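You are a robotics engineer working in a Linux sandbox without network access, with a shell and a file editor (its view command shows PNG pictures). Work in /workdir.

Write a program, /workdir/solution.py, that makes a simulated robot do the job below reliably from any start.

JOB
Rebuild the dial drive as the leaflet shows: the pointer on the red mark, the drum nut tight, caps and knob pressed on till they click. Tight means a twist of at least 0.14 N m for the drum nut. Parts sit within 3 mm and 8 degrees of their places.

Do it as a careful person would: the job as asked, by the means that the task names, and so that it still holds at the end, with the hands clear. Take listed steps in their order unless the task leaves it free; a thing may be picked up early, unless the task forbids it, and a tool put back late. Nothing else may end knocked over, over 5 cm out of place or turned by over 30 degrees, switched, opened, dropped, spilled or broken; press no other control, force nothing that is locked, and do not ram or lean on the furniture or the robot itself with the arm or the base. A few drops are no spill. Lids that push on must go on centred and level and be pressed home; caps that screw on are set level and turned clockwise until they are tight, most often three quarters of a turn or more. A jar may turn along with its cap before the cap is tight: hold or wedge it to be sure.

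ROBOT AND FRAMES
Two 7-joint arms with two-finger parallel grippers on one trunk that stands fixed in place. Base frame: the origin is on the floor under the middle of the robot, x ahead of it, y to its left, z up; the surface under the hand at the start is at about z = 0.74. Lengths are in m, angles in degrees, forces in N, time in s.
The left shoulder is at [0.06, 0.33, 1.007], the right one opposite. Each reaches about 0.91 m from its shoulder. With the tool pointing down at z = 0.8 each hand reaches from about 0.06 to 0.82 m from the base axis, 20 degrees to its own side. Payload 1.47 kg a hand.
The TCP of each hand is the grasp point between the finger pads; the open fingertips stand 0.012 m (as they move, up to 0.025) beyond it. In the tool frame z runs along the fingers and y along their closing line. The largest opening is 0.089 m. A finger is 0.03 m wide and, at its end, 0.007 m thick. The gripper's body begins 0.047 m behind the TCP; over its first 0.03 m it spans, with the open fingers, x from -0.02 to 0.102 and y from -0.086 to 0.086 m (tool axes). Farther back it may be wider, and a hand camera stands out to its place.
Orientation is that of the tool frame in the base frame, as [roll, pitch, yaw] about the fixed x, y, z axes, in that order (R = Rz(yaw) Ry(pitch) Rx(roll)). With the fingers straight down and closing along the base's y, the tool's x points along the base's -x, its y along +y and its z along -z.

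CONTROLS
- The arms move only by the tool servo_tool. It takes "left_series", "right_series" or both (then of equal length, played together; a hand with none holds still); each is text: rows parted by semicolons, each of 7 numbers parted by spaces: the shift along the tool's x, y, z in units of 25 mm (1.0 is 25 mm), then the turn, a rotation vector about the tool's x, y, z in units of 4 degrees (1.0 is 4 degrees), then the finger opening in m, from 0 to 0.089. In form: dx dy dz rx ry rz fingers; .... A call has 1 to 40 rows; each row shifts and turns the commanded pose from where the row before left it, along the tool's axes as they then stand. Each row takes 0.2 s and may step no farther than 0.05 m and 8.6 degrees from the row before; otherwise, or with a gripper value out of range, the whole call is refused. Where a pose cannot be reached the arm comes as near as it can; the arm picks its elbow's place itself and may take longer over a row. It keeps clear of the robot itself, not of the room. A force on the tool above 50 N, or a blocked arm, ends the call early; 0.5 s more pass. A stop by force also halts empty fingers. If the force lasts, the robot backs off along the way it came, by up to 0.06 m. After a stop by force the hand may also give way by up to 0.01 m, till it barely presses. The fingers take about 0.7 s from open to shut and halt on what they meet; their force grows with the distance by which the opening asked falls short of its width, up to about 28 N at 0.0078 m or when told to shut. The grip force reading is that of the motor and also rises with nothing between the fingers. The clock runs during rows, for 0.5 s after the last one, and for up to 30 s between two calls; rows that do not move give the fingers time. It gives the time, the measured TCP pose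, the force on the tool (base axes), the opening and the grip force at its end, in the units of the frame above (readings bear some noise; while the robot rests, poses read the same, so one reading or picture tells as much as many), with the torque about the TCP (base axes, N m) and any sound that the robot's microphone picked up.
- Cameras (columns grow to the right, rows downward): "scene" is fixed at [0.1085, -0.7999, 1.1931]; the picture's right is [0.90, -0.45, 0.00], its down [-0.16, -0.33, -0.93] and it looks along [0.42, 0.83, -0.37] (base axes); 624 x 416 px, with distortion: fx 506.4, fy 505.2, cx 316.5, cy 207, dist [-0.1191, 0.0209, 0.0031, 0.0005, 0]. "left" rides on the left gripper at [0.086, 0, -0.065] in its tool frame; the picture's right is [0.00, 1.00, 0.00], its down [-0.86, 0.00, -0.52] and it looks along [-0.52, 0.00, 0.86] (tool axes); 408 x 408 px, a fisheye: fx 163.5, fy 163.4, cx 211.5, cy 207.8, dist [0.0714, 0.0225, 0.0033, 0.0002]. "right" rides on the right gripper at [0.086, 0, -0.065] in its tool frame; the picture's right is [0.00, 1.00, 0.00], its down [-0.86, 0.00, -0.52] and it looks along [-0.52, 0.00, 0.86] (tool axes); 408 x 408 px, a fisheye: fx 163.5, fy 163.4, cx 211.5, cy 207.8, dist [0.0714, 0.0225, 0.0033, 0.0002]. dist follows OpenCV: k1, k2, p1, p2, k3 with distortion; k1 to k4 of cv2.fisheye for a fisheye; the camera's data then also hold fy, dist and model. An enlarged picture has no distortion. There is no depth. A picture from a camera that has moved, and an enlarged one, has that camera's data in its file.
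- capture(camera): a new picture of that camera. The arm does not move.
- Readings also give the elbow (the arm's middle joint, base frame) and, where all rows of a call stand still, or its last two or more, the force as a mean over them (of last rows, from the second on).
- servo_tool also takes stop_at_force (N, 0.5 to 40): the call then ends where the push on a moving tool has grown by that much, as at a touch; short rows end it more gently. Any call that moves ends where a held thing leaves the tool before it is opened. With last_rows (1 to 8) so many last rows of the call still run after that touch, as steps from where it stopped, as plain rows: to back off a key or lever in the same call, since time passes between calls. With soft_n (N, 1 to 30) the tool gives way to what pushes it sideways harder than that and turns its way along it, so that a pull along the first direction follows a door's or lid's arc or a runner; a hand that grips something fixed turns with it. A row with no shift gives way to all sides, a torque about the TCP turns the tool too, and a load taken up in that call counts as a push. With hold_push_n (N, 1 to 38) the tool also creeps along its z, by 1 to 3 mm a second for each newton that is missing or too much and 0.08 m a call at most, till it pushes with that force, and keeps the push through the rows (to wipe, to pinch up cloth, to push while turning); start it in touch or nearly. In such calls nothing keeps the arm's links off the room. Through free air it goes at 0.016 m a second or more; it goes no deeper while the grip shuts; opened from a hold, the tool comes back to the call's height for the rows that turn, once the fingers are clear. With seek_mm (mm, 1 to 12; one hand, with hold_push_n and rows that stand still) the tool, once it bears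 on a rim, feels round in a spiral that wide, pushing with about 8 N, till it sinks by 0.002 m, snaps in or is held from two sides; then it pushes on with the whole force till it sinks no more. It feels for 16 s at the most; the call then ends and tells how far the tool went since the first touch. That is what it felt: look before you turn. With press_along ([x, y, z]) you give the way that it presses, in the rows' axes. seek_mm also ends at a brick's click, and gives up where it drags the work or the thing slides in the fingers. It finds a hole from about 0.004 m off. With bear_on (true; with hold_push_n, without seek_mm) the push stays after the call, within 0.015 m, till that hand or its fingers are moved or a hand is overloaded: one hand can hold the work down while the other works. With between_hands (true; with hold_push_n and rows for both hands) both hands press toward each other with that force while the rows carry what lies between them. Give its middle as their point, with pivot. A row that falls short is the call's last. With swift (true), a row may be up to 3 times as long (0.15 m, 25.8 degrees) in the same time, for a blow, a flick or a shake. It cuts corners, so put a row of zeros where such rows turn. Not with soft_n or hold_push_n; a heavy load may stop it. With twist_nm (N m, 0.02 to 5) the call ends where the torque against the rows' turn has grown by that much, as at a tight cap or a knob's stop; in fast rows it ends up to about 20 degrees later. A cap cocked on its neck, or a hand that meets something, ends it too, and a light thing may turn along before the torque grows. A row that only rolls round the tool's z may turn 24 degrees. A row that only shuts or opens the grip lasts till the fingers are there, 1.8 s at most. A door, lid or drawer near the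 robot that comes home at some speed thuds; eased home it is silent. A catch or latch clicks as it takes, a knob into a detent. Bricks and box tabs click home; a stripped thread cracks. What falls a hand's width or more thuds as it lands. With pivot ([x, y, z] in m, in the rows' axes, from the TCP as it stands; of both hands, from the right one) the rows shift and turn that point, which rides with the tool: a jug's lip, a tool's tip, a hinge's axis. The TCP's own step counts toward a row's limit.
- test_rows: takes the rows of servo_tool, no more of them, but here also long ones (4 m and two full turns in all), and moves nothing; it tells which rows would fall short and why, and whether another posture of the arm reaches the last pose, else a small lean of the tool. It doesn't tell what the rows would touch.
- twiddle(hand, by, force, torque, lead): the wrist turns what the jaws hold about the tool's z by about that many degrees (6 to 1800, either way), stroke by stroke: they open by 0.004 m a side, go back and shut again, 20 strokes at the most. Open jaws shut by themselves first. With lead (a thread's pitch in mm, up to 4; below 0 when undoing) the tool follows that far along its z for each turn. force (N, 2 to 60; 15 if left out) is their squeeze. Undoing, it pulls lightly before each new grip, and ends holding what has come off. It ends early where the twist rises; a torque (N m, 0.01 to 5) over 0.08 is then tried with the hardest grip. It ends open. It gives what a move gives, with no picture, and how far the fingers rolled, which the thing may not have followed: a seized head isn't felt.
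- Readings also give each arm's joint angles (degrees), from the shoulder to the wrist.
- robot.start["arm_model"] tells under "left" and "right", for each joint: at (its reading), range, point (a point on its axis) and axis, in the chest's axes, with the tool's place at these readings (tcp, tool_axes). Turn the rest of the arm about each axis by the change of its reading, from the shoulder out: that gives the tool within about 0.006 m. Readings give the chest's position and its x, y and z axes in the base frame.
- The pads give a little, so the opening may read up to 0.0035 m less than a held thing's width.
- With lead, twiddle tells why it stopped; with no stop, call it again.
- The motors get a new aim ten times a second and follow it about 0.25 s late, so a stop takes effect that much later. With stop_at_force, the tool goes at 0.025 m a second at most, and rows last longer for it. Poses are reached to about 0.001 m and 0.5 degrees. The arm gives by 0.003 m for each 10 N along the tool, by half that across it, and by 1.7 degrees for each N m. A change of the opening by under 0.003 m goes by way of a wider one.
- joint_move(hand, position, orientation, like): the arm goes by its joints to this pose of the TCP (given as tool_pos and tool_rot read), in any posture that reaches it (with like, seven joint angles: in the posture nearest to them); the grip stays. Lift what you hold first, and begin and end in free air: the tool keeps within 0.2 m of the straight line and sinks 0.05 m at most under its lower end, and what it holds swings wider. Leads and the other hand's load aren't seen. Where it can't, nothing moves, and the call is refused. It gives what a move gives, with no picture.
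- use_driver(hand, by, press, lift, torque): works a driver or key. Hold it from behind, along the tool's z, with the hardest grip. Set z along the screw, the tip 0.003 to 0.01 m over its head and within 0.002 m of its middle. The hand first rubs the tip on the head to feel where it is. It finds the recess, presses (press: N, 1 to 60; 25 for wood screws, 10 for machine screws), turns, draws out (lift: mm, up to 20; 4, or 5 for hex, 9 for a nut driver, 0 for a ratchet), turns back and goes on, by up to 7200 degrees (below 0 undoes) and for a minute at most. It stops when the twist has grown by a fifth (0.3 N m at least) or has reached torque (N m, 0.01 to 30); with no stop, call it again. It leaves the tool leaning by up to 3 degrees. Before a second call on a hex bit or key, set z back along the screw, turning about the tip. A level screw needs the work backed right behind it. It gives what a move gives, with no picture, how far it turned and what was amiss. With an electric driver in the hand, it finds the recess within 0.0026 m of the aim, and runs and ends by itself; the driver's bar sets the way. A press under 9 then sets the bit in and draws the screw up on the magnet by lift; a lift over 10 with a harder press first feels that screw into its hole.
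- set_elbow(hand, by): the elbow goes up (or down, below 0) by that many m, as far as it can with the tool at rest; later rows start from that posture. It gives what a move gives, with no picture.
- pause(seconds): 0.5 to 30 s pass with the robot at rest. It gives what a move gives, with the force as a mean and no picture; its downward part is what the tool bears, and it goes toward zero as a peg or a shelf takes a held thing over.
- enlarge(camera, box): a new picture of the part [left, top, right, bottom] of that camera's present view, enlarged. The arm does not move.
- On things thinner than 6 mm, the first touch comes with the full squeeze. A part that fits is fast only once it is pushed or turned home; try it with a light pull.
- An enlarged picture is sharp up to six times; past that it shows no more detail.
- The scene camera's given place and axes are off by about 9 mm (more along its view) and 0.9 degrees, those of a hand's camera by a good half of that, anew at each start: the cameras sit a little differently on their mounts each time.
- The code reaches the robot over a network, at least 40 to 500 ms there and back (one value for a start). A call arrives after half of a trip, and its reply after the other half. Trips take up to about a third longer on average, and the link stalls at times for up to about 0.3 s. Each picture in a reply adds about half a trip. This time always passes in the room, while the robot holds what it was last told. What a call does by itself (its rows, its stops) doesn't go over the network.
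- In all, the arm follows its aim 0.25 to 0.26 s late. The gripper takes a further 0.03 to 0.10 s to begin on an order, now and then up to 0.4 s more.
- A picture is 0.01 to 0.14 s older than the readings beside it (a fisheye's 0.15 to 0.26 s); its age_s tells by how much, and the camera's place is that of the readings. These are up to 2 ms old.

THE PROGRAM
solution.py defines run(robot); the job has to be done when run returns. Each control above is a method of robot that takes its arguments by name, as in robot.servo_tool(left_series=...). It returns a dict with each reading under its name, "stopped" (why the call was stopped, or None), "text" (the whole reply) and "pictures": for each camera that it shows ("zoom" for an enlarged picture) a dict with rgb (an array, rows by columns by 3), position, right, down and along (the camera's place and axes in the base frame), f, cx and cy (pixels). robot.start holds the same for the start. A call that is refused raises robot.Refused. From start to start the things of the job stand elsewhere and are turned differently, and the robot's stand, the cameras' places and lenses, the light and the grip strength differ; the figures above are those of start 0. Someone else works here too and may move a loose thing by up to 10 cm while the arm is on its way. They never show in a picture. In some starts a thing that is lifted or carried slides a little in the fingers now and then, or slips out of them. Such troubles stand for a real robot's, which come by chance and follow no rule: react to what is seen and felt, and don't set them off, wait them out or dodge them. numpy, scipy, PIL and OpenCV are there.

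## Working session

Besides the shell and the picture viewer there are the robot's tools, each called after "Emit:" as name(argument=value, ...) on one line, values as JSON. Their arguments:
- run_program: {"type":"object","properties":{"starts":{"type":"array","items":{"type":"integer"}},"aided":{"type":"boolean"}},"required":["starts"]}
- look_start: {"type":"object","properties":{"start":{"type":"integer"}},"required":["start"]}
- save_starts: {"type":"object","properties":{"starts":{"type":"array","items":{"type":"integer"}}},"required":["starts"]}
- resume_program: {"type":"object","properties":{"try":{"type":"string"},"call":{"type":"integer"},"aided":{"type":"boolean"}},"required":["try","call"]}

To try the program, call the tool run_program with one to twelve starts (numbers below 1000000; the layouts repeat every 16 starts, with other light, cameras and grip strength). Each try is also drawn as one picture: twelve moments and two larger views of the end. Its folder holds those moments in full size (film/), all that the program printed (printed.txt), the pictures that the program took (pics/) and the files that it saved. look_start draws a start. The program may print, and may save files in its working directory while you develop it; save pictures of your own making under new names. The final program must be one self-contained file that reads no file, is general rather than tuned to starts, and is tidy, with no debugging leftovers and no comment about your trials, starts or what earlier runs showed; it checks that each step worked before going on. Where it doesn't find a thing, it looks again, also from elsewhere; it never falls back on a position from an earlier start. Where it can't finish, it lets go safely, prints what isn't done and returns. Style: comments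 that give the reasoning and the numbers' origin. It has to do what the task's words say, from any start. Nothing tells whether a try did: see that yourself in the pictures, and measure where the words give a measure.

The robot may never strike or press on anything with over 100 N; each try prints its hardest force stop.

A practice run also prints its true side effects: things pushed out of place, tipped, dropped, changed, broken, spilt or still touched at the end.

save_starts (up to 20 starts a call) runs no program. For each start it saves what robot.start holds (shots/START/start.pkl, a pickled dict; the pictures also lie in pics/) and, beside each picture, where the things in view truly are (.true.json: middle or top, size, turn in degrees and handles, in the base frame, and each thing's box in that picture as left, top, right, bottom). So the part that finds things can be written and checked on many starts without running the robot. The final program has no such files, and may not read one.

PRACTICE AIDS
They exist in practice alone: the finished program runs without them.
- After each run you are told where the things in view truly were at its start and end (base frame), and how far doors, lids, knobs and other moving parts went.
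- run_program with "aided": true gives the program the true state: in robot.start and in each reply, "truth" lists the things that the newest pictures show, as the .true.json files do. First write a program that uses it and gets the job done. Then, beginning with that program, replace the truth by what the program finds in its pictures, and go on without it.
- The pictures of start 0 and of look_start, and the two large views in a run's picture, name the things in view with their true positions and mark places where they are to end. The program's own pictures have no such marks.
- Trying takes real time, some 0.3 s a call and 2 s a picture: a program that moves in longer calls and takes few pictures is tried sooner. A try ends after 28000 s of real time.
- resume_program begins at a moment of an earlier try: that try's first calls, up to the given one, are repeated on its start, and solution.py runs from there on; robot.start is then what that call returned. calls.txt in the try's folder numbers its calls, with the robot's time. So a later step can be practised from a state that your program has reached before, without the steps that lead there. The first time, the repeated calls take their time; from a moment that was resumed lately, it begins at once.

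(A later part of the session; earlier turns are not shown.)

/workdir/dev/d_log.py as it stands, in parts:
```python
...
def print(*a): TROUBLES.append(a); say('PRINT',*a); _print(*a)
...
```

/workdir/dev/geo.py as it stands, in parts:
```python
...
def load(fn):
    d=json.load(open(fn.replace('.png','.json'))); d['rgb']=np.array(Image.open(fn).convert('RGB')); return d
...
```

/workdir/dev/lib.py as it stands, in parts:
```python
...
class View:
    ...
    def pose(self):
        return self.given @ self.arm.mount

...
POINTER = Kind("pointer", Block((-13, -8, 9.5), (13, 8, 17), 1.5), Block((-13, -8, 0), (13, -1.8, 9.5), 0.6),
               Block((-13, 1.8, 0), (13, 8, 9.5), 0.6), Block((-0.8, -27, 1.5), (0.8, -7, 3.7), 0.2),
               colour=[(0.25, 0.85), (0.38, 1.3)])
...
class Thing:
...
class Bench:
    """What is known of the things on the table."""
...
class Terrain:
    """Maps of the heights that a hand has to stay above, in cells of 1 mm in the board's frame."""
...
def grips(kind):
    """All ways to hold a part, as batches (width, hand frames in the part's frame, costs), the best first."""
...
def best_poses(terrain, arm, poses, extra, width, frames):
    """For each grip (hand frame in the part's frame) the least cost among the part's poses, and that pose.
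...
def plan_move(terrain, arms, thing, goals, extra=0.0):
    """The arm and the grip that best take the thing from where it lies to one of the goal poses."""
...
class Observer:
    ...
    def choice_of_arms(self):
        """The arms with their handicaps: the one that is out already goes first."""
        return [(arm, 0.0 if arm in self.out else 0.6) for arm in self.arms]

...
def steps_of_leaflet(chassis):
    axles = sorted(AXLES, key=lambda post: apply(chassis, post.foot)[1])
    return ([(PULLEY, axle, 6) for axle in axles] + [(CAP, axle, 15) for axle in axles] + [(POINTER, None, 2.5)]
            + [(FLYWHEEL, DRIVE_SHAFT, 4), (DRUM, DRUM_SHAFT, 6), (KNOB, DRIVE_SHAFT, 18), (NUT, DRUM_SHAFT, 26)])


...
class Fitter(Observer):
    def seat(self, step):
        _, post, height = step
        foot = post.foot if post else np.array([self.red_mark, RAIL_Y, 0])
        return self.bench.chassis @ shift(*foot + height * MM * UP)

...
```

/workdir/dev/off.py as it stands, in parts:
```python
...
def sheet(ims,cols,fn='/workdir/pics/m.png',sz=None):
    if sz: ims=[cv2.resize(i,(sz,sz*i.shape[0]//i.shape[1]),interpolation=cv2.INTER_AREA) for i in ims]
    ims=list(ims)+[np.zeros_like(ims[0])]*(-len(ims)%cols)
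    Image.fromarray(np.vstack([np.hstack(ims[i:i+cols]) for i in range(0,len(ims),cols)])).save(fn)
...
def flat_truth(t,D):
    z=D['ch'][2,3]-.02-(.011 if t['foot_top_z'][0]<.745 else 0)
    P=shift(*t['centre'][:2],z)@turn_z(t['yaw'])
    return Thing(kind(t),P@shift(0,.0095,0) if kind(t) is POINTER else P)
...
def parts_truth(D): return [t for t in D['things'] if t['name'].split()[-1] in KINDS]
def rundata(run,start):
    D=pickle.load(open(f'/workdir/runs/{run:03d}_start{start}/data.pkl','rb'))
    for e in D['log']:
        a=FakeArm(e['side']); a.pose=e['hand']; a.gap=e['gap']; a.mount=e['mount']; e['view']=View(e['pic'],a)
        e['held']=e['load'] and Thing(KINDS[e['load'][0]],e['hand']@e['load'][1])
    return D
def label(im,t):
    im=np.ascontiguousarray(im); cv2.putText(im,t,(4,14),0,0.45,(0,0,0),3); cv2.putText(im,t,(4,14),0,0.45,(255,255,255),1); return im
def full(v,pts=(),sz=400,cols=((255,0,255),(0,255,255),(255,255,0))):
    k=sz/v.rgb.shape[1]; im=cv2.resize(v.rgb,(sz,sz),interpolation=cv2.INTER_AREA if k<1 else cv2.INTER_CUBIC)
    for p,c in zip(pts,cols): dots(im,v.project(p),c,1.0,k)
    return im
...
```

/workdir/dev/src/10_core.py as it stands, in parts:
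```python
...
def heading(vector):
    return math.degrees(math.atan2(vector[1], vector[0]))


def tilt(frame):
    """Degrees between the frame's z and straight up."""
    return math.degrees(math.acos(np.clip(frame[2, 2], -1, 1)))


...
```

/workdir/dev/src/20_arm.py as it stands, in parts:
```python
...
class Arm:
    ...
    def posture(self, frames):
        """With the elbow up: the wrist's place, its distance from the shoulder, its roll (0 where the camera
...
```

```bash
cd /workdir; sed -n 1,3p runs/019_start32/log.txt | cut -c1-900; sed -n 41,68p runs/019_start32/log.txt | cut -c1-420; cat dev/off.py; cat dev/src/25_shapes.py
```

```text
  64.7 get_bearings -> None ch [680.2 -84.2 770.9] -95.1 mark -56.2 [array([5. , 0.8, 4.6]), array([-0.9,  2.6, -1.6])]
 114.1 survey -> None board [ 586.  -114.6  750.9] <flywheel [ 556.9 -259.1  757.9] t0F> <cap [452.2 -74.5 756.9] t0F> <cap [ 459.1 -152.4  756.9] t0F> <knob [ 544.9 -162.3  760.9] t0F> <nut [426.1  17.2 757.4] t0F> <drum [ 431.4 -326.2  760.9] t0F> <pulley [591.9 113.5 755.4] t0F> <pulley [442.2 175.6 744.4] t0F> <pulley [621.9 159.4 755.4] t0F> <cap [ 605.  -356.1  756.9] t0F> <pointer [489.   82.5 759.4] t0F> LEADS 1
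 114.1     plan <pulley [591.9 113.5 755.4] t0F> [ 713.1 -199.6  776.9] -> (Plan 3.1r w23 a180 h0 r50 x0 True) 
 278.7 do (pulley middle axle 6) -> None [array([  29,   46,  -11,   75,    9,   60, -139])]
 278.7     plan <pulley [442.2 175.6 744.4] t0F> [733.   23.5 776.9] -> (Plan 8.6r w23 a160 h20 r122 x-10 True) 
 289.9       recognise 1 (0.6333 <pulley [442.2 175.1 744.9] t28>)
 296.9       recognise 1 (0.8011 <pulley [442.2 176.3 744.4] t0F>)
 296.9     inspect <pulley [442.2 175.1 744.9] t28> -> <pulley [442.2 176.3 744.4] t0F> 
 296.9     plan <pulley [442.2 176.3 744.4] t0F> [733.   23.5 776.9] -> (Plan 8.6r w23 a20 h20 r124 x-9 True) 
 311.4       recognise 2 (0.6522 <pulley [442.2 176.4 744.4] t0F>)
 318.5       #173  r {} z806.9 F [0.7, 0.1, 1.0] gap 0.0315 stopped in row 4 (right hand): the force on the tool passed its limit at 52 N (the readings are from after the stop); th  
 321.9       #175  r {} z805.7 F [0.6, -0.1, 0.1] gap 0.0303 stopped in row 4 (right hand): the arm was blocked; the commanded pose is now the measured one  
 322.8       #176  r {} z805.8 F [-0.5, -0.5, 0.2] gap 0.0316 stopped in row 1 (right hand): the held thing left the tool; the commanded pose is now the measured one  
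 332.2   pick <pulley [442.2 175.6 744.4] t0F> [733.   23.5 776.9] -> (r True) 
 337.2     glance_at_dial r  ->  
 337.2     check_load r ->  moved [-0.4  0.   0.5] pitch 1.2
 348.5       #197  r {'stop_at_force': 5} z820.7 F [-0.1, -0.1, 1.6] gap 0.0225 STOP  
 348.5     lower r [734.4  24.5 806.7] -> 0.01397 
 356.1       chassis seen [-0.98  0.98] 0.03 147
 356.1     locate_chassis r -> None 
 362.4     glance_at_dial r  ->  
 362.4     check_load r ->  moved [0.3 0.  0.4] pitch 3.1
 373.7       #214  r {'stop_at_force': 5} z822.2 F [-1.0, -0.9, -0.1] gap 0.0225 STOP  
 375.9       #216  r {'stop_at_force': 5} z822.4 F [-1.0, -0.1, 0.3] gap 0.0225 STOP  
 378.7       #218  r {'stop_at_force': 5} z814.1 F [-0.2, -0.2, 0.4] gap 0.0225 STOP  
 378.7     lower r [735.3  25.1 806.9] -> 0.007239 
 381.2   insert r (pulley axle at the dial's low end 6) -> True 
 382.5     glance_at_dial r  ->  
 382.5     check_seat  pulley -> <pulley [733.   23.4 781.2] t0> off [ 0.  -0.  -0.1] ang 0.0 ev 0.80
 382.5   finish (pulley axle at the dial's low end 6) r -> True 
 382.5 do (pulley axle at the dial's low end 6) -> None [array([ 38,  61, -22,  53,  26,  54, -18])]
"""offline helpers"""
import json,glob,pickle,time,sys
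import numpy as np, cv2
from PIL import Image
from lib import *
np.set_printoptions(precision=2,suppress=True,linewidth=200)
class FakeArm:
    def __init__(s,side): s.side=side; s.mount=np.eye(4); s.pose=np.eye(4); s.gap=.089
def loadview(fn,arm):
    d=json.load(open(fn.replace('.png','.json'))); d['rgb']=np.array(Image.open(fn).convert('RGB'))
    v=View(d,arm); v.hand=v.given@inv(CAMERA); return v
def sheet(ims,cols,fn='/workdir/pics/m.png',sz=None):
    if sz: ims=[cv2.resize(i,(sz,sz*i.shape[0]//i.shape[1]),interpolation=cv2.INTER_AREA) for i in ims]
    ims=list(ims)+[np.zeros_like(ims[0])]*(-len(ims)%cols)
    Image.fromarray(np.vstack([np.hstack(ims[i:i+cols]) for i in range(0,len(ims),cols)])).save(fn)
def dots(im,px,col=(0,0,255),r=1.0,k=1):
    for u in px:
        if np.all(abs(u)<3000): cv2.circle(im,tuple(((u*k+(k-1)/2)*16).astype(int).tolist()),int(r*16),col,-1,cv2.LINE_AA,4)
def datasets(): return sorted(glob.glob('/workdir/runs/01[12]*/data.pkl'),key=lambda f:int(f.split('start')[1].split('/')[0]))
def loaddata(fn):
    D=pickle.load(open(fn,'rb')); A={s:FakeArm(s) for s in('left','right')}
    for e in D['log']:
        a=A[e['side']]; a.pose=e['hand']; a.gap=e['gap']; e['view']=View(e['pic'],a)
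    D['arms']=A; D['n']=int(fn.split('start')[1].split('/')[0]); return D

def caldata(fn):
    D=loaddata(fn); ch,m=pickle.load(open('/workdir/dev/cal.pkl','rb'))[D['n']]; D['ch']=ch
    for s,a in D['arms'].items(): a.mount=m[s]
    return D
def crop(v,P,rad,sz=280,pts=(),cols=((255,0,255),(0,255,255),(255,255,0))):
    u=v.project(P); k=sz/2/(rad*v.f/np.linalg.norm(P-v.eye))
    M=np.array([[k,0,sz/2-k*u[0]],[0,k,sz/2-k*u[1]]]); im=cv2.warpAffine(v.rgb,M,(sz,sz),flags=cv2.INTER_CUBIC)
    for p,c in zip(pts,cols): dots(im,(v.project(p) if p.shape[-1]==3 else p)@M[:,:2].T+M[:,2],c,1.0)
    return im
KINDS=dict(pulley=PULLEY,cap=CAP,flywheel=FLYWHEEL,drum=DRUM,knob=KNOB,nut=NUT,pointer=POINTER)
def kind(t): return KINDS[t['name'].split()[-1]]
def flat_truth(t,D):
    z=D['ch'][2,3]-.02-(.011 if t['foot_top_z'][0]<.745 else 0)
    P=shift(*t['centre'][:2],z)@turn_z(t['yaw'])
    return Thing(kind(t),P@shift(0,.0095,0) if kind(t) is POINTER else P)
def groups(D):
    G={}
    for e in D['log']:
        if e['tag']=='part': G.setdefault(tuple(e['truth']['centre']),(e['truth'],[]))[1].append(e['view'])
    return list(G.values())
def over(th,v,sz=280,others=()):
    return crop(v,th.middle,th.shape.radius*1.15,sz,[th.edges(v,others)[0]])
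def bench_of(D):
    V=[e['view'] for e in D['log'] if e['tag']=='over']
    try: B=pickle.load(open('/workdir/dev/boards.pkl','rb'))[D['n']]
    except Exception: B=find_board(V,D['ch'])
    return Bench(D['ch'],B),V
def parts_truth(D): return [t for t in D['things'] if t['name'].split()[-1] in KINDS]
def rundata(run,start):
    D=pickle.load(open(f'/workdir/runs/{run:03d}_start{start}/data.pkl','rb'))
    for e in D['log']:
        a=FakeArm(e['side']); a.pose=e['hand']; a.gap=e['gap']; a.mount=e['mount']; e['view']=View(e['pic'],a)
        e['held']=e['load'] and Thing(KINDS[e['load'][0]],e['hand']@e['load'][1])
    return D
def label(im,t):
    im=np.ascontiguousarray(im); cv2.putText(im,t,(4,14),0,0.45,(0,0,0),3); cv2.putText(im,t,(4,14),0,0.45,(255,255,255),1); return im
def full(v,pts=(),sz=400,cols=((255,0,255),(0,255,255),(255,255,0))):
    k=sz/v.rgb.shape[1]; im=cv2.resize(v.rgb,(sz,sz),interpolation=cv2.INTER_AREA if k<1 else cv2.INTER_CUBIC)
    for p,c in zip(pts,cols): dots(im,v.project(p),c,1.0,k)
    return im
def sub(p,*pairs):
    p='/workdir/dev/'+p; s=open(p).read()
    for a,b in pairs:
        assert a in s,a
        s=s.replace(a,b)
    open(p,'w').write(s)
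# ---------------------------------------------------------------- shapes
# Sizes are given in mm.  A piece tells which points lie inside it, and which edges an eye would see.

SKIN = 0.15 * MM  # keeps a surface from hiding its own edges
EDGE_STEP = 1.3 * MM


def rod_edges(start, end, radii, eye):
    """The two outlines of a round rod whose radius goes from radii[0] to radii[1]."""
    count = max(1, round(np.linalg.norm(end - start) / EDGE_STEP))
    share = (np.arange(count)[:, None] + 0.5) / count
    side = unit(np.cross(end - start, eye - start))
    for sign in (-1, 1):
        a, b = start + sign * radii[0] * side, end + sign * radii[1] * side
        yield a + share * (b - a), np.tile(unit(b - a), (count, 1))


class Turned:
    """A body of revolution.  The outline lists (radius, height) from the bottom up; the circles are the
    edges that show well."""

    def __init__(self, outline, circles=(), at=(0, 0)):
        self.radii, self.heights = np.array(outline, float).T * MM
        self.circles, self.foot = np.array(circles, float) * MM, np.r_[at, 0] * MM
        self.low = self.foot + (-self.radii.max(), -self.radii.max(), self.heights[0])
        self.high = self.foot + (self.radii.max(), self.radii.max(), self.heights[-1])

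    def inside(self, points, skin=SKIN):
        x, y, z = np.moveaxis(points - self.foot, -1, 0)
        # Taking the narrower of two heights shrinks the flat shoulders as well as the sides.
        radius = np.minimum(*(np.interp(z + s, self.heights, self.radii, left=-1, right=-1) for s in (-skin, skin)))
        return np.hypot(x, y) < radius - skin

    def edges(self, eye):
        for radius, height in self.circles:
            angles = np.linspace(0, 2 * np.pi, max(16, round(2 * np.pi * radius / EDGE_STEP)), endpoint=False)
            cos, sin, zero = np.cos(angles), np.sin(angles), 0 * angles
            yield self.foot + np.c_[radius * cos, radius * sin, zero + height], np.c_[-sin, cos, zero]
        for k in np.flatnonzero(np.diff(self.heights) > 3 * MM):
            ends = self.foot + np.outer(self.heights[k:k + 2], UP)
            yield from rod_edges(*ends, self.radii[k:k + 2], eye)


class Block:
    """A box with rounded edges."""

    def __init__(self, low, high, rounding=0.3):
        self.low, self.high, self.rounding = np.array(low) * MM, np.array(high) * MM, rounding * MM

    def inside(self, points, skin=SKIN):
        beyond = np.maximum(abs(points - (self.low + self.high) / 2) - (self.high - self.low) / 2 + self.rounding, 0)
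        return (beyond ** 2).sum(-1) < (self.rounding - skin) ** 2

    def edges(self, eye):
        core = np.array([self.low + self.rounding, self.high - self.rounding])
        for axis in np.flatnonzero(core[1] - core[0] > 2 * MM):
            for sides in np.ndindex(2, 2):
                start, end = (core[np.insert(sides, axis, k), (0, 1, 2)] for k in (0, 1))
                outward = np.insert(2 * np.array(sides) - 1, axis, 0)
                for points, tangents in rod_edges(start, end, (self.rounding,) * 2, eye):
                    if ((points[0] - start) * outward).min() > -1e-7:  # the outline lies on the rounding
                        yield points, tangents


class Shape:
    def __init__(self, *pieces):
        self.pieces = pieces
        self.low = np.min([piece.low for piece in pieces], 0)
        self.high = np.max([piece.high for piece in pieces], 0)

    def inside(self, points, skin=SKIN):
        return np.any([piece.inside(points, skin) for piece in self.pieces], 0)

    def hides(self, points, eye):
        """Which points (in the shape's frame) it hides from the eye."""
        hidden, share = crosses_box(eye, points, self.low, self.high)
        steps = np.r_[0, 0.7, 1.5:8:1.25, 8:60:2.5] * MM
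        ways = eye - points[hidden]
        rays = (eye - ways * share[hidden, None])[:, None] + unit(ways)[:, None] * steps[:, None]
        hidden[hidden] = self.inside(rays).any(1)
        return hidden

    def edges(self, eye):
        """Points and tangents of the edges that the eye sees."""
        points, tangents = map(np.concatenate, zip(*(edge for piece in self.pieces for edge in piece.edges(eye))))
        # An edge seen end-on has no direction in the picture.
        seen = ~self.hides(points, eye) & (abs((unit(points - eye) * tangents).sum(1)) < 0.96)
        return points[seen], tangents[seen]

    def surface(self):
        """Points all over the surface, at most 1 mm apart."""
        points = []
        for piece in self.pieces:
            axes = [np.linspace(a, b, math.ceil((b - a) / (0.8 * MM)) + 1)
                    for a, b in zip(piece.low + 1e-5, piece.high - 1e-5)]
            grid = np.stack(np.meshgrid(*axes), -1)
            solid = piece.inside(grid, 0)
            points.append(grid[solid & ~binary_erosion(solid)])
        return np.concatenate(points)


def crosses_box(eye, points, low, high):
    """Whether the lines of sight from the eye to the points pass through the box, and at what share of their
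    length they are last in it."""
    way = points - eye
    way = np.where(abs(way) < 1e-9, 1e-9, way)
    a, b = (np.array(low) - eye) / way, (np.array(high) - eye) / way
    enter, leave = np.minimum(a, b).max(-1), np.maximum(a, b).min(-1)
    return (enter < leave) & (enter < 1) & (leave > 0), np.minimum(leave, 1)
```

```bash
cd /workdir; cat dev/src/50_parts.py dev/src/60_bench.py
```

```text
# ---------------------------------------------------------------- the parts
# A part's frame lies in the middle of its underside, z up as it is fitted.  The sizes come from fitting
# these outlines to some two hundred close pictures.

class Kind(Shape):
    CELLS = 13  # cells of a template to the part's radius

    def __init__(self, name, *pieces, colour, reversible=False):
        super().__init__(*pieces)
        self.name, self.colour, self.reversible = name, colour, reversible
        self.round = isinstance(pieces[0], Turned)
        self.height, self.width = self.high[2], self.high[0] - self.low[0]
        self.middle = np.array([0, 0, self.height / 2])
        self.radius = np.linalg.norm(self.surface - self.middle, axis=1).max()
        self.sample = self.surface[np.random.default_rng(0).choice(len(self.surface), 400, replace=False)]

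    def templates(self):
        """How the part looks from all sides, 15 degrees apart: its turns (in a camera's axes), and for each
        a flattened picture of its edges and one of its area."""
        size, cell, turns, edges, areas = 2 * self.CELLS + 1, self.radius / self.CELLS, [], [], []
        for polar in range(0, 91 if self.reversible else 181, 15):
            count = max(1, round(24 * math.sin(math.radians(polar))))
            for azimuth in np.arange(1 if self.round else count) * 360 / count:
                toward = turn_z(azimuth) @ turn_y(polar)
                points, tangents = self.edges(self.middle + 0.25 * toward[:3, 2])
                spins = count if self.round else 20
                for spin in np.arange(spins) * 360 / spins:
                    turned = inv(toward @ turn_x(180) @ turn_z(spin))

                    def cells(points):
                        local = apply(turned, points - self.middle)
                        place = np.rint(local[:, :2] / (1 + local[:, 2:] / 0.25) / cell).astype(int) + self.CELLS
                        return np.clip(place, 0, size - 1) @ (1, size)

                    edge, area = np.zeros((size * size, 2), np.float32), np.zeros(size * size, np.float32)
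                    np.add.at(edge, cells(points), -doubled(unit(apply(turned, tangents)[:, :2])) / len(points))
                    area[cells(self.sample)] = 1
                    turns.append(turned)
                    edges.append(edge.T.ravel())
                    areas.append(area / area.sum())
        return turns, np.array(edges), np.array(areas)


# The colours are ranges of log(red / green) and log(green / blue) that hold under warm and cold light.
PULLEY = Kind("pulley", Turned([(11.5, 0), (11.5, 2.6), (9.5, 2.6), (9.5, 6.4), (11.5, 6.4), (11.5, 9)],
                               [(3, 0), (11.5, 0), (11.5, 2.6), (11.5, 6.4), (11.5, 9), (3, 9)]),
              colour=[(-0.05, 0.16), (-0.03, 0.3)], reversible=True)
CAP = Kind("cap", Turned([(6.45, 0), (6.45, 10.4), (5, 12)], [(3, 0), (6.45, 0), (6.45, 10.4), (5, 12)]),
           colour=[(0.33, 1.5), (-0.05, 0.33)])
POINTER = Kind("pointer", Block((-13, -8, 9.5), (13, 8, 17), 1.5), Block((-13, -8, 0), (13, -1.8, 9.5), 0.6),
               Block((-13, 1.8, 0), (13, 8, 9.5), 0.6), Block((-0.8, -27, 1.5), (0.8, -7, 3.7), 0.2),
               colour=[(0.25, 0.85), (0.38, 1.3)])
FLYWHEEL = Kind("flywheel", Turned([(23.95, 0), (23.95, 14)], [(4.2, 0), (23.95, 0), (23.95, 14), (4.2, 14)]),
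                colour=[(-0.07, 0.12), (-0.04, 0.2)], reversible=True)
DRUM = Kind("drum", Turned([(28.9, 0), (28.9, 9), (11, 9), (11, 20)],
                           [(4.2, 0), (28.9, 0), (28.9, 9), (11, 9), (11, 20), (3.2, 20)]),
            colour=[(-0.14, 0.03), (-0.07, 0.15)])
KNOB = Kind("knob", Turned([(15.65, 0), (15.65, 18), (13.7, 20)], [(4.2, 0), (15.65, 0), (15.65, 18), (13.7, 20)]),
            colour=[(-0.1, 0.16), (-0.05, 0.25)])
NUT = Kind("nut", Turned([(7, 0), (7, 4), (10.8, 4), (10.8, 13)], [(3.3, 0), (7, 0), (10.8, 4), (10.8, 13), (3.3, 13)]),
           colour=[(-0.1, 0.4), (0.42, 1.2)])


class Thing:
    def __init__(self, shape, pose):
        self.shape, self.pose = shape, pose
        self.flat = False  # whether it lies squarely on the ground
        self.views = []  # the close pictures in which it was checked

    @property
    def middle(self):
        return apply(self.pose, self.shape.middle)

    def turn_from(self, other):
        """Degrees between the two, not counting turns that leave the part as it is."""
        if not self.shape.round:
            return apart(self.pose, other.pose)[1]
        angle = tilt(inv(other.pose) @ self.pose)
        return min(angle, 180 - angle) if self.shape.reversible else angle

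    def overlap(self, others):
        """The largest share of this thing's surface that lies within one of the others."""
        points = apply(self.pose, self.shape.sample)
        return max([other.shape.inside(apply(inv(other.pose), points)).mean() for other in others], default=0.0)

    def edges(self, view, others):
        """Points and tangents (base frame) of the edges that the view should show."""
        points, tangents = self.shape.edges(apply(inv(self.pose), view.eye))
        points, tangents = apply(self.pose, points), tangents @ self.pose[:3, :3].T
        seen = view.sees(points, others)
        return points[seen], tangents[seen]

    def evidence(self, views, others=()):
        """How well the pictures bear the thing out: about 0.7 for a real one, below 0.4 by chance."""
        edge, colour = [], []
        for view in views:
            points, tangents = self.edges(view, others)
            body = apply(self.pose, self.shape.sample[:120])
            body = body[view.sees(body, others)]
            if len(points) > 20 and len(body) > 20:
                pixels, normals = view.across(points, tangents)
                edge.append((view.sample(view.field, pixels) * doubled(normals)).sum(1).mean())
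                colour.append(likeness(view.sample(view.tone, view.project(body)), self.shape.colour).mean())
        # Glare and mirrored green spoil a part of the colour.
        return np.mean(edge) * min(1, 0.3 + 1.2 * np.mean(colour)) if edge else 0.0


def trace(view, points, tangents, reach):
    """Follow each edge point's normal to the nearest clear edge within `reach` (m).  Returns how far off that
    lies (m), how clear it is (0 to 1), and the direction in space in which the offset counts."""
    pixel = np.linalg.norm(points - view.eye, axis=1).mean() / view.f
    pixels, normals = view.across(points, tangents)
    tones, steps = view.profiles(pixels, normals, max(2, round(reach / pixel)))
    contrast = np.sqrt(((tones[:, 5:-1] - tones[:, 1:-5]) ** 2).mean(-1))
    # The root keeps a strong edge next door from taking over.
    offset, height = peaks(contrast, steps, np.exp(-(steps / steps[-1]) ** 2) / np.sqrt(contrast + 1e-6))
    ways = unit(np.cross(tangents, points - view.eye))
    gain = ((view.project(points + 1e-4 * ways) - pixels) * normals).sum(1) / 1e-4
    return offset / gain, height ** 2 / (height ** 2 + 0.05 ** 2), ways


FREE, FLAT = np.eye(6), np.eye(6)[[0, 1, 5]]


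def fit(thing, views, others=(), freedom=FREE, reaches=(2.0, 1.4, 1.0, 0.7, 0.5, 0.5), stay=0.0):
    """Move the thing until its edges lie on those in the pictures.  The rows of `freedom` are the shifts and
    turns (base axes, about its middle) that it may make; `reaches` are in mm.  `stay` holds each of these moves
    back as much as so many edge points would."""
    thing, moved, stay = Thing(thing.shape, thing.pose), np.zeros(len(freedom)), stay * np.ones(len(freedom))
    for reach in np.multiply(reaches, MM):
        rows, offsets, weights = [], [], []
        for view in views:
            points, tangents = thing.edges(view, others)
            if len(points) > 5:
                offset, clear, ways = trace(view, points, tangents, reach)
                rows.append(np.c_[ways, np.cross(points - thing.middle, ways)] @ freedom.T)
                offsets.append(offset)
                weights.append(clear * (view.f / np.linalg.norm(thing.middle - view.eye) / 5000) ** 2)
        if not rows:
            break
        rows, offsets, weights = map(np.concatenate, (rows, offsets, weights))
        damping = 0.05 * freedom @ np.diag([1, 1, 1] + [thing.shape.radius ** 2] * 3) @ freedom.T
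        step = np.zeros(len(freedom))
        for _ in range(4):
            robust = weights / (1 + ((offsets - rows @ step) / (0.35 * reach)) ** 2)
            step = np.linalg.solve((rows.T * robust) @ rows + damping + np.diag(stay),
                                   (rows.T * robust) @ offsets - stay * moved)
        moved += step
        thing.pose = shift(*thing.middle) @ nudge(step @ freedom) @ shift(*-thing.middle) @ thing.pose
    return thing


def guesses(kind, view, point, span, count):
    """The poses within `span` of the line of sight through the point that best match the templates."""
    cell, size = kind.radius / kind.CELLS, 2 * kind.CELLS + 1
    facing = shift(*point) @ pointing(point - view.eye)
    border = math.ceil(span / cell)
    tone, seen = view.redraw(flat_grid(facing, (kind.CELLS + border) * cell, cell / 2))
    field = (edge_field(tone, 1.5) * seen[..., None])[::2, ::2]
    colour = np.where(seen, likeness(tone, kind.colour), np.float32(0.5))[::2, ::2]
    turns, edges, areas = kind.templates
    edge, area = (sliding_window_view(image, (size, size), (0, 1)).reshape((2 * border + 1) ** 2, -1) @ templates.T
                  for image, templates in ((field, edges), (colour, areas)))
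    score = edge * (0.2 + area)
    found = []
    for k in np.argsort(-score.max(0)):
        row, column = np.subtract(divmod(score[:, k].argmax(), 2 * border + 1), border) * cell
        thing = Thing(kind, facing @ shift(column, row) @ turns[k] @ shift(*-kind.middle))
        if all(thing.turn_from(other) > 25 for other in found):
            found.append(thing)
        if len(found) == count:
            break
    return found


# ---------------------------------------------------------------- the bench

GREEN = [(-0.4, -0.12), (0.15, 0.45)]
BOARD = Shape(Block((-165, -280, -11), (165, 280, 0)))
PLATE = Shape(Block((-130, -61, -20), (130, 61, 0)))


def find_board(views, chassis):
    """The green rectangle on which the chassis stands; its frame lies in its top, x away from the robot."""
    cell, best = 4 * MM, (-np.inf, None)
    middle = shift(*chassis[:3, 3] - PLATE_THICK * UP)
    grid = flat_grid(middle, 0.65, cell)
    green, looks = np.zeros(grid.shape[:2]), np.zeros(grid.shape[:2])
    for view in views:
        tone, seen = view.redraw(grid)
        green += (2 * likeness(tone, GREEN) - 1) * seen
        looks += seen
    green = (green / np.maximum(looks, 1)).astype(np.float32)
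    for yaw in np.arange(-90, 90, 2.0):
        x, y, _ = np.moveaxis(abs(flat_grid(turn_z(-yaw), 0.36, cell)), -1, 0)
        beyond = np.maximum(x - BOARD_HALF[0], y - BOARD_HALF[1])
        score = cv2.matchTemplate(green, (np.sign(-beyond) * (abs(beyond) < 0.03)).astype(np.float32), cv2.TM_CCORR)
        row, column = np.subtract(np.unravel_index(score.argmax(), score.shape), len(score) // 2) * cell
        if score.max() > best[0]:
            best = score.max(), middle @ shift(column, row) @ turn_z(yaw)
    return refine_board(best[1], views)


def refine_board(board, views):
    """The share of green along short lines across the outline tells how far out each edge really lies."""
    along = np.linspace(-0.95, 0.95, 60)
    rim = np.concatenate([np.c_[0 * along + sign, along][:, order] for sign in (-1, 1) for order in ((0, 1), (1, 0))])
    normals, rim = np.c_[np.trunc(rim), 0 * rim[:, 0]], np.c_[rim * BOARD_HALF, 0 * rim[:, 0]]
    for reach in (12 * MM, 5 * MM):
        rows = []
        for view in views:
            tone, seen = view.redraw(apply(board, rim + normals * np.linspace(-reach, reach, 25)[:, None, None]))
            green = likeness(tone, GREEN)
            good = seen.all(0) & (green[0] > 0.8) & (green[-1] < 0.2)
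            rows.append(np.c_[normals[:, :2], np.cross(rim, normals)[:, 2], (2 * green.mean(0) - 1) * reach][good])
        rows = np.concatenate(rows)
        x, y, angle = least_squares(lambda move: np.r_[rows[:, :3] @ move - rows[:, 3], 0.01 * move], np.zeros(3),
                                    loss="cauchy", f_scale=MM).x
        board = board @ shift(x, y) @ turn_z(math.degrees(angle))
    return board


class Bench:
    """What is known of the things on the table."""

    def __init__(self, chassis, board):
        self.chassis, self.board = chassis, board
        self.loose, self.leads, self.fitted = [], [], []
        self.failed = []  # hand frames of grips that went wrong

    @property
    def table_z(self):
        return self.board[2, 3] - BOARD_THICK

    def things(self, but=None):
        fixed = [Thing(BOARD, self.board), Thing(PLATE, self.chassis), Thing(FITTINGS, self.chassis)]
        return fixed + [thing for thing in self.fitted + self.loose if thing is not but]

    def move_chassis(self, frame):
        for thing in self.fitted:
            thing.pose = frame @ inv(self.chassis) @ thing.pose
        self.chassis = frame

    def off_board(self, points):
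        """How far the points lie outside the board's outline; below 0 inside it."""
        return (abs(apply(inv(self.board), points)[..., :2]) - BOARD_HALF).max(-1)

    def off_plate(self, points):
        return (abs(apply(inv(self.chassis), points)[..., :2]) - PLATE_HALF).max(-1)

    def ground(self, points, slack=0.0):
        """The height of the table, the board or the plate under the points."""
        return (self.table_z + BOARD_THICK * (self.off_board(points) < -slack)
                + PLATE_THICK * (self.off_plate(points) < -slack))

    def gap_under(self, thing):
        """The air between the thing and the ground; below 0 where they overlap."""
        points = apply(thing.pose, thing.shape.surface[::5])
        return (points[:, 2] - self.ground(points, 2 * MM)).min()

    def lowered(self, thing, eye):
        """The thing moved along its line of sight until it touches the ground."""
        way = (thing.middle - eye) / (eye - thing.middle)[2]
        moved = (Thing(thing.shape, shift(*way * drop * MM) @ thing.pose) for drop in range(-30, 40, 2))
        return next((thing for thing in moved if self.gap_under(thing) < 0), thing)

    def laid_flat(self, thing):
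        """The thing set squarely on the face that is most nearly down."""
        up = thing.pose[2, :3]
        if thing.shape.round and abs(up[2]) < 0.4:
            face = unit(up * (1, 1, 0))
        else:
            axis = 2 if thing.shape.round else abs(up).argmax()
            face = np.eye(3)[axis] * np.sign(up[axis])
        square = turn(unit(np.cross(face, up)), math.degrees(math.acos(min(1, face @ up))))
        pose = thing.pose @ shift(*thing.shape.middle) @ square @ shift(*-thing.shape.middle)
        lowest = apply(pose, thing.shape.surface)[:, 2].min()
        return Thing(thing.shape, shift(z=self.ground(thing.middle) - lowest) @ pose)

    def recognise(self, kind, views, point, span, count=4, others=None, known=None):
        """The best explanation of the pictures by a part of this kind near the point: (evidence, thing).
        Lying flat is the rule, so a leaning pose has to explain them better by a margin."""
        others = self.things() if others is None else others
        wide = max(2.0, 0.12 * kind.radius / MM)
        reaches = (1.5 * wide, wide, 0.7 * wide, 1.0, 0.7, 0.5)
        tried, rated = [], []
        for view in views[-2:]:
            for guess in guesses(kind, view, point, span, count):
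                guess = fit(self.lowered(guess, view.eye), [view], others, FREE, reaches[:3])
                tried.append(fit(self.lowered(guess, view.eye), views, others, FREE, reaches))
        flats = [self.lowered(thing, views[0].eye) if len(views) == 1 else thing for thing in tried]
        if known:
            tried.append(fit(known, views, others, FREE, reaches[2:]))
            flats += [Thing(kind, shift(x * MM, y * MM) @ known.pose) for x, y in ((0, 0), (2, 0), (-1, 2), (-1, -2))]
        for thing in flats:
            flat = self.laid_flat(thing)
            if flat.turn_from(thing) < 40:
                flat = fit(flat, views, others, FLAT, reaches[1:])
                flat.flat = True
                rated.append((flat.evidence(views, others) - max(0.0, -self.gap_under(flat) - MM) / 0.05, flat))
        for thing in tried:
            gap = abs(self.gap_under(thing))
            if gap > 2 * MM or thing.turn_from(self.laid_flat(thing)) > 4 or not rated:
                allowed = 3 * MM + (abs(self.gap_under(known)) if known else 0)
                rated.append((thing.evidence(views, others) - 0.06 - max(0.0, gap - allowed) / 0.05, thing))
        return max(rated, key=lambda item: item[0])

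    def spots(self, views, kinds, count):
        """For each kind, the places where the pictures show something compact of its size and colour."""
        grid = flat_grid(self.board @ shift(z=6 * MM), BOARD_HALF + 0.13, MM)
        found = {kind: [] for kind in kinds}
        for view in views:
            tone, seen = view.redraw(grid)
            field = edge_field(tone, 1.0) * seen[..., None]
            for kind in kinds:
                radius = round(kind.width / 2 / MM)
                offsets = np.dstack(np.meshgrid(*[np.arange(-2 * radius, 2 * radius + 1)] * 2)).astype(np.float32)
                ring = np.exp(-((np.linalg.norm(offsets, axis=-1) / radius - 1.05) / 0.3) ** 2) / (6.3 * radius)
                ring = doubled(unit(offsets)) * ring[..., None]
                score = sum(cv2.filter2D(field[..., k], -1, ring[..., k]) for k in (0, 1))
                score *= 0.1 + cv2.blur(likeness(tone, kind.colour) * seen, (radius, radius))
                for row, column in np.argwhere((score == maximum_filter(score, 2 * radius)) & (score > 0.15)):
                    found[kind].append((score[row, column], grid[row, column], view))
        for kind in kinds:
            kept = []
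            for spot in sorted(found[kind], key=lambda spot: -spot[0]):
                if all(np.linalg.norm(spot[1] - other[1]) > 0.7 * kind.width for other in kept):
                    kept.append(spot)
            found[kind] = kept[:count]
        return found

    def take_stock(self, views, wanted):
        """Make the list of loose parts anew from these pictures; `wanted` tells how many of each kind to expect.
        Runners-up are kept as leads, in case a close look shows that a part is something else."""
        self.loose, self.leads, rated = [], [], []
        for kind, spots in self.spots(views, list(wanted), 14).items():
            sure = 0
            for _, point, view in spots:
                if sure < wanted[kind]:
                    # A second picture from another side tells a solid from a stain or a picture on the leaflet.
                    ball = point + kind.radius * np.r_[np.eye(3), -np.eye(3)]
                    also = [other for other in views if other is not view and other.sees(ball).all()]
                    evidence, thing = self.recognise(kind, [view] + also[:1], point, 0.6 * kind.radius + 6 * MM, 2)
                    if evidence > 0.35 and thing.overlap(self.things()[2:]) < 0.1:
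                        # A chance fit is rarer on a big outline, and commoner in the clutter round the board.
                        astray = max(0.0, self.off_board(thing.middle) - kind.radius)
                        rated.append((evidence + 0.3 * kind.width - min(3 * astray, 0.2), thing))
                        sure += evidence > 0.75
        for _, thing in sorted(rated, key=lambda item: -item[0]):
            room = sum(other.shape is thing.shape for other in self.loose) < wanted[thing.shape]
            clear = all(max(thing.overlap([other]), other.overlap([thing])) < 0.1 for other in self.loose)
            (self.loose if room and clear else self.leads).append(thing)
```

```bash
cd /workdir; ls runs/019_start32 runs/019_start32/film; sed -n 168,182p runs/019_start32/calls.txt | cut -c1-330; grep "#173" runs/019_start32/log.txt
```

```text
runs/019_start32:
calls.txt
data.pkl
film
film.png
log.txt
pics
printed.txt
solution.py

runs/019_start32/film:
00_0s.png
01_40s.png
02_65s.png
03_101s.png
04_157s.png
05_225s.png
06_279s.png
07_389s.png
08_480s.png
09_660s.png
10_776s.png
11_893s.png
168 310.1 s servo_tool
169 311.4 s pause
170 311.5 s enlarge
171 315.7 s servo_tool
172 317.0 s servo_tool
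173 318.5 s servo_tool
174 320.0 s servo_tool
175 321.9 s servo_tool
176 322.8 s servo_tool
177 324.2 s servo_tool
178 325.7 s servo_tool
179 326.8 s servo_tool
180 327.8 s servo_tool
181 328.9 s servo_tool
182 329.9 s servo_tool
 318.5       #173  r {} z806.9 F [0.7, 0.1, 1.0] gap 0.0315 stopped in row 4 (right hand): the force on the tool passed its limit at 52 N (the readings are from after the stop); th  
```

```bash
cd /workdir/dev; cat > t37.py <<'E'
from off import *
D=rundata(19,32)
ims=[]
for e in D['log']:
    if 285<e['t']<340:
        print(e['t'],e['tag'],e['side'],e['hand'][:3,3],e['call'])
        ims.append(label(full(e['view'],sz=330),f"{e['t']:.0f} {e['tag']}"))
for t in D['things']: print(t['name'],t.get('centre'),t.get('size'),t.get('yaw'))
sheet(ims,3)
E
python3 t37.py
```

```text
289.9 pick right [0.45 0.18 0.81] 164
296.9 inspect right [0.44 0.17 0.83] 167
311.4 pick right [0.45 0.18 0.81] 170
337.2 glance_at_dial right [0.73 0.03 0.83] 187
337.2 check_load right [0.73 0.03 0.83] 188
dial drive chassis [0.68, -0.084, 0.781] [0.26, 0.122, 0.06] -95.0
nylon pulley [0.622, 0.16, 0.755] [0.023, 0.023, 0.009] -165.0
nylon pulley [0.592, 0.114, 0.755] [0.023, 0.023, 0.009] 78.0
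nylon pulley [0.442, 0.177, 0.744] [0.023, 0.023, 0.009] 123.0
cord drum [0.431, -0.326, 0.761] [0.058, 0.058, 0.02] 92.0
zinc flywheel [0.557, -0.259, 0.758] [0.048, 0.048, 0.014] -84.0
orange pointer [0.498, 0.084, 0.759] [0.026, 0.035, 0.017] 96.0
red axle cap [0.452, -0.074, 0.757] [0.013, 0.013, 0.012] 106.0
red axle cap [0.459, -0.152, 0.757] [0.013, 0.013, 0.012] 121.0
red axle cap [0.605, -0.356, 0.757] [0.013, 0.013, 0.012] 109.0
drum nut [0.426, 0.018, 0.757] [0.022, 0.022, 0.013] 176.0
black drive knob [0.545, -0.162, 0.761] [0.032, 0.032, 0.02] -26.0
blue t-shirt [0.622, 0.338, 0.788] None None
wash basket [0.6, 0.33, 0.765] [0.35, 0.27, 0.05] -180.0
green job board [0.585, -0.115, 0.745] [0.56, 0.33, 0.011] -90.0
```

View /workdir/pics/m.png

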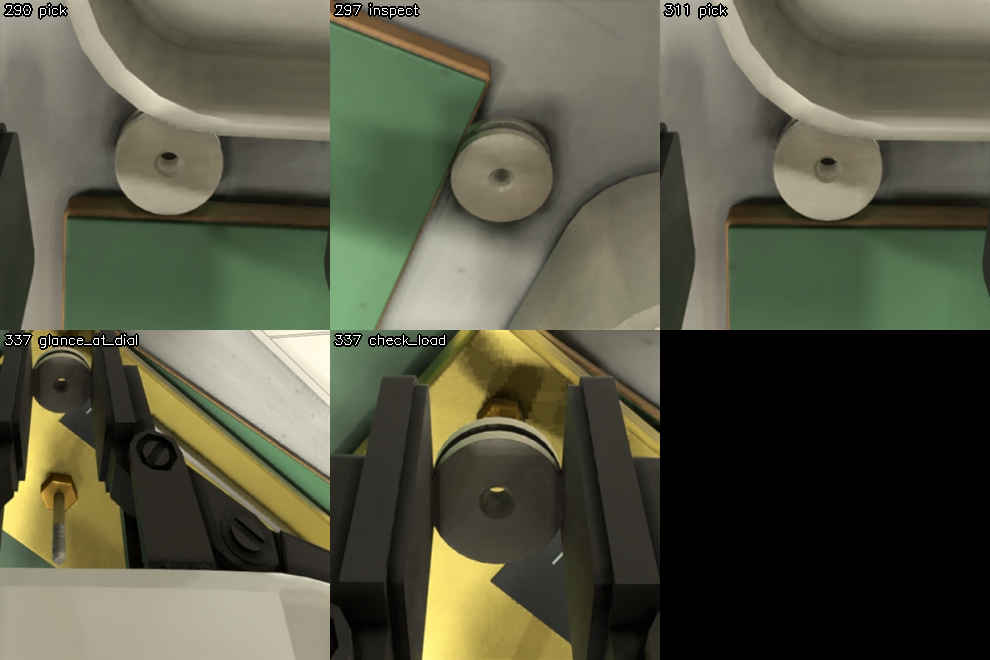

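View /workdir/runs/019_start32/film/06_279s.png

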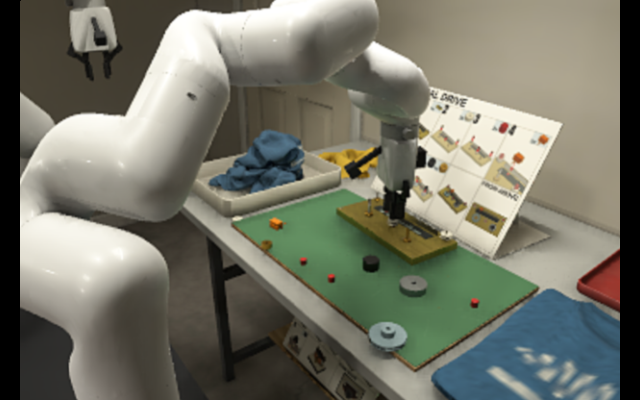

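```bash
cd /workdir/dev; cat > t38.py <<'E'
from off import *
import types
def setup(run,start,skip=('pulley','cap')):
    D=rundata(run,start); rb=types.SimpleNamespace(start=pickle.load(open('/workdir/shots/0/start.pkl','rb')))
    F=Fitter(rb); F.bench=Bench(D['chassis'],D['board']); F.red_mark=-.056; D['ch']=D['chassis']
    for t in parts_truth(D):
        if t['name'].split()[-1] not in skip:
            th=flat_truth(t,D); th.flat=True; F.bench.loose.append(th)
    return D,F
if __name__=='__main__':
  for st in (32,47):
    D,F=setup(19,st); steps=steps_of_leaflet(F.bench.chassis)
    for s in steps[:6]: F.bench.fitted.append(Thing(s[0],F.seat(s)))
    th=[t for t in F.bench.loose if t.shape is POINTER][0]; seat=F.seat(steps[6]); T=Terrain(F.bench,th)
    print(st,heading(seat[:3,0]),heading(th.pose[:3,0]))
    for arm in F.arms:
        best={}
        for width,frames,costs in grips(POINTER):
            c=best_poses(T,arm,seat[None],0.,width,frames)[0]+costs; c0=best_poses(T,arm,th.pose[None],0.,width,frames)[0]
            for f,a,b in zip(frames,c,c0):
                k=(round(heading(f[:3,1])/90)%4)
                if a<best.get(k,(np.inf,))[0]: best[k]=(a,b,180-tilt(f),arm.posture(seat@f)[1:],arm.posture(th.pose@f)[1:])
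        print(arm.side)
        for k,v in best.items(): print('  ',k,np.round(v[:3],1),np.round(v[3],2),np.round(v[4],2))
    p=plan_move(T,F.choice_of_arms(),th,seat[None]); print('direct',p.cost)
E
python3 t38.py
```

```text
32 -95.0985887880539 96.00000000000001
left
   3 [ 6.8  inf 50. ] [ 0.63 83.45 72.84] [  0.58 325.23 104.55]
   2 [ 3.7  0.8 20. ] [ 0.6  30.86 53.56] [  0.5  206.74  76.28]
   0 [ 4.2  0.3 20. ] [  0.6  210.86  53.56] [ 0.5  26.74 76.28]
right
   1 [ 2.8  1.3 20. ] [  0.62 106.98  68.45] [  0.58 317.6   83.41]
   3 [ 3.4  1.8 20. ] [  0.62 286.98  68.45] [  0.58 137.6   83.41]
   2 [ 3.3  0.6 10. ] [ 0.61 32.77 67.1 ] [  0.56 213.28  74.66]
   0 [ 3.8  0.1 10. ] [  0.61 212.77  67.1 ] [ 0.56 33.28 74.66]
direct 3.9013580124297627
47 -88.8967335344297 53.99999999999999
left
   1 [1.2 0.1 0. ] [  0.46 299.25  55.52] [ 0.29 70.74 41.26]
   3 [0.6 0.7 0. ] [  0.46 119.25  55.52] [  0.29 250.74  41.26]
   2 [2.2 0.4 0. ] [ 0.46 29.25 56.11] [  0.29 160.74  42.15]
   0 [2.6 inf 0. ] [  0.46 209.25  56.11] [  0.29 340.74  42.15]
right
   1 [0.6 inf 0. ] [  0.55 130.23  65.56] [ 0.58  4.   68.17]
   3 [1.2 1.9 0. ] [  0.55 310.23  65.56] [  0.58 184.    68.17]
   2 [2.1 2.2 0. ] [ 0.55 40.23 66.07] [  0.58 274.    68.63]
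   0 [2.6 1.6 0. ] [  0.55 220.23  66.07] [ 0.58 94.   68.63]
direct 1.2634842576716119
```

```bash
cd /workdir; python3 - <<'E'
import json,glob,numpy as np
for s in range(16):
    fs=sorted(glob.glob(f'shots/{s}/pics/*.true.json'))
    T={}
    for f in fs:
        d=json.load(open(f)); d=d if isinstance(d,list) else d.get('things',d)
        for t in d: T[(t['name'],tuple(t['centre']))]=t
    b=[t for t in T.values() if 'board' in t['name']][0]
    out=[]
    for t in T.values():
        n=t['name']
        if n.split()[-1] in('pulley','cap','flywheel','drum','knob','nut','pointer','board','chassis'): continue
        out.append(f"{n} {np.round(np.subtract(t['centre'],[*b['centre'][:2],0]),3).tolist()} {t.get('size')} {t.get('yaw')}")
    print(s,b['centre'],b['yaw'],' | '.join(out))
E
```

```text
0 [0.585, -0.115, 0.745] -90.0 blue t-shirt [0.037, 0.453, 0.788] None None | wash basket [0.015, 0.445, 0.765] [0.35, 0.27, 0.05] -180.0 | folded blue t-shirt [-0.001, -0.449, 0.769] [0.286, 0.372, 0.02] -89.0
1 [0.535, -0.015, 0.745] -90.0 folded blue t-shirt [-0.001, -0.449, 0.769] [0.286, 0.372, 0.02] -89.0 | folded blue t-shirt [0.016, -0.444, 0.749] [0.286, 0.372, 0.02] -91.0
2 [0.485, 0.035, 0.745] -90.0 blue t-shirt [0.037, 0.453, 0.788] None None | wash basket [0.015, 0.445, 0.765] [0.35, 0.27, 0.05] -180.0
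3 [0.585, -0.015, 0.745] -90.0 folded blue t-shirt [-0.001, -0.449, 0.769] [0.286, 0.372, 0.02] -89.0
4 [0.635, -0.115, 0.745] -90.0 blue t-shirt [0.037, 0.453, 0.788] None None | wash basket [0.015, 0.445, 0.765] [0.35, 0.27, 0.05] -180.0
5 [0.546, -0.059, 0.745] -89.0 blue t-shirt [0.026, 0.447, 0.788] None None | wash basket [0.004, 0.439, 0.765] [0.35, 0.27, 0.05] -180.0 | folded blue t-shirt [-0.012, -0.455, 0.769] [0.286, 0.372, 0.02] -89.0
6 [0.484, -0.008, 0.745] -92.0 blue t-shirt [0.038, 0.446, 0.788] None None | wash basket [0.016, 0.438, 0.765] [0.35, 0.27, 0.05] -180.0 | dial drive leaflet [0.332, 0.002, 0.873] [0.42, 0.193, 0.265] -99.0
7 [0.497, -0.157, 0.745] -91.0 blue t-shirt [0.026, 0.445, 0.788] None None | wash basket [0.003, 0.437, 0.765] [0.35, 0.27, 0.05] 180.0 | yellow duster [0.287, 0.4, 0.758] None None
8 [0.535, -0.015, 0.745] -90.0 folded blue t-shirt [-0.001, -0.449, 0.769] [0.286, 0.372, 0.02] -89.0 | folded blue t-shirt [0.016, -0.444, 0.749] [0.286, 0.372, 0.02] -91.0 | blue t-shirt [0.037, 0.453, 0.788] None None
9 [0.495, -0.161, 0.745] -90.0 blue t-shirt [0.027, 0.449, 0.788] None None | wash basket [0.005, 0.441, 0.765] [0.35, 0.27, 0.05] -180.0
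10 [0.585, -0.065, 0.745] -90.0 blue t-shirt [0.037, 0.453, 0.788] None None | wash basket [0.015, 0.445, 0.765] [0.35, 0.27, 0.05] -180.0 | folded blue t-shirt [-0.001, -0.449, 0.769] [0.286, 0.372, 0.02] -89.0
11 [0.635, 0.035, 0.745] -90.0 blue t-shirt [0.038, 0.453, 0.788] None None | wash basket [0.015, 0.445, 0.765] [0.35, 0.27, 0.05] 180.0 | folded blue t-shirt [-0.001, -0.449, 0.769] [0.286, 0.372, 0.02] -89.0 | folded blue t-shirt [0.016, -0.444, 0.749] [0.286, 0.372, 0.02] -91.0
12 [0.585, -0.015, 0.745] -90.0 folded blue t-shirt [-0.001, -0.449, 0.769] [0.286, 0.372, 0.02] -89.0 | folded blue t-shirt [0.016, -0.444, 0.749] [0.286, 0.372, 0.02] -91.0
13 [0.535, -0.065, 0.745] -90.0 blue t-shirt [0.037, 0.453, 0.788] None None | wash basket [0.015, 0.445, 0.765] [0.35, 0.27, 0.05] -180.0
14 [0.635, -0.015, 0.745] -90.0 
15 [0.535, -0.015, 0.745] -90.0 blue t-shirt [0.038, 0.453, 0.788] None None | wash basket [0.015, 0.445, 0.765] [0.35, 0.27, 0.05] 180.0 | dial drive leaflet [0.326, -0.033, 0.873] [0.42, 0.193, 0.265] -89.0
```

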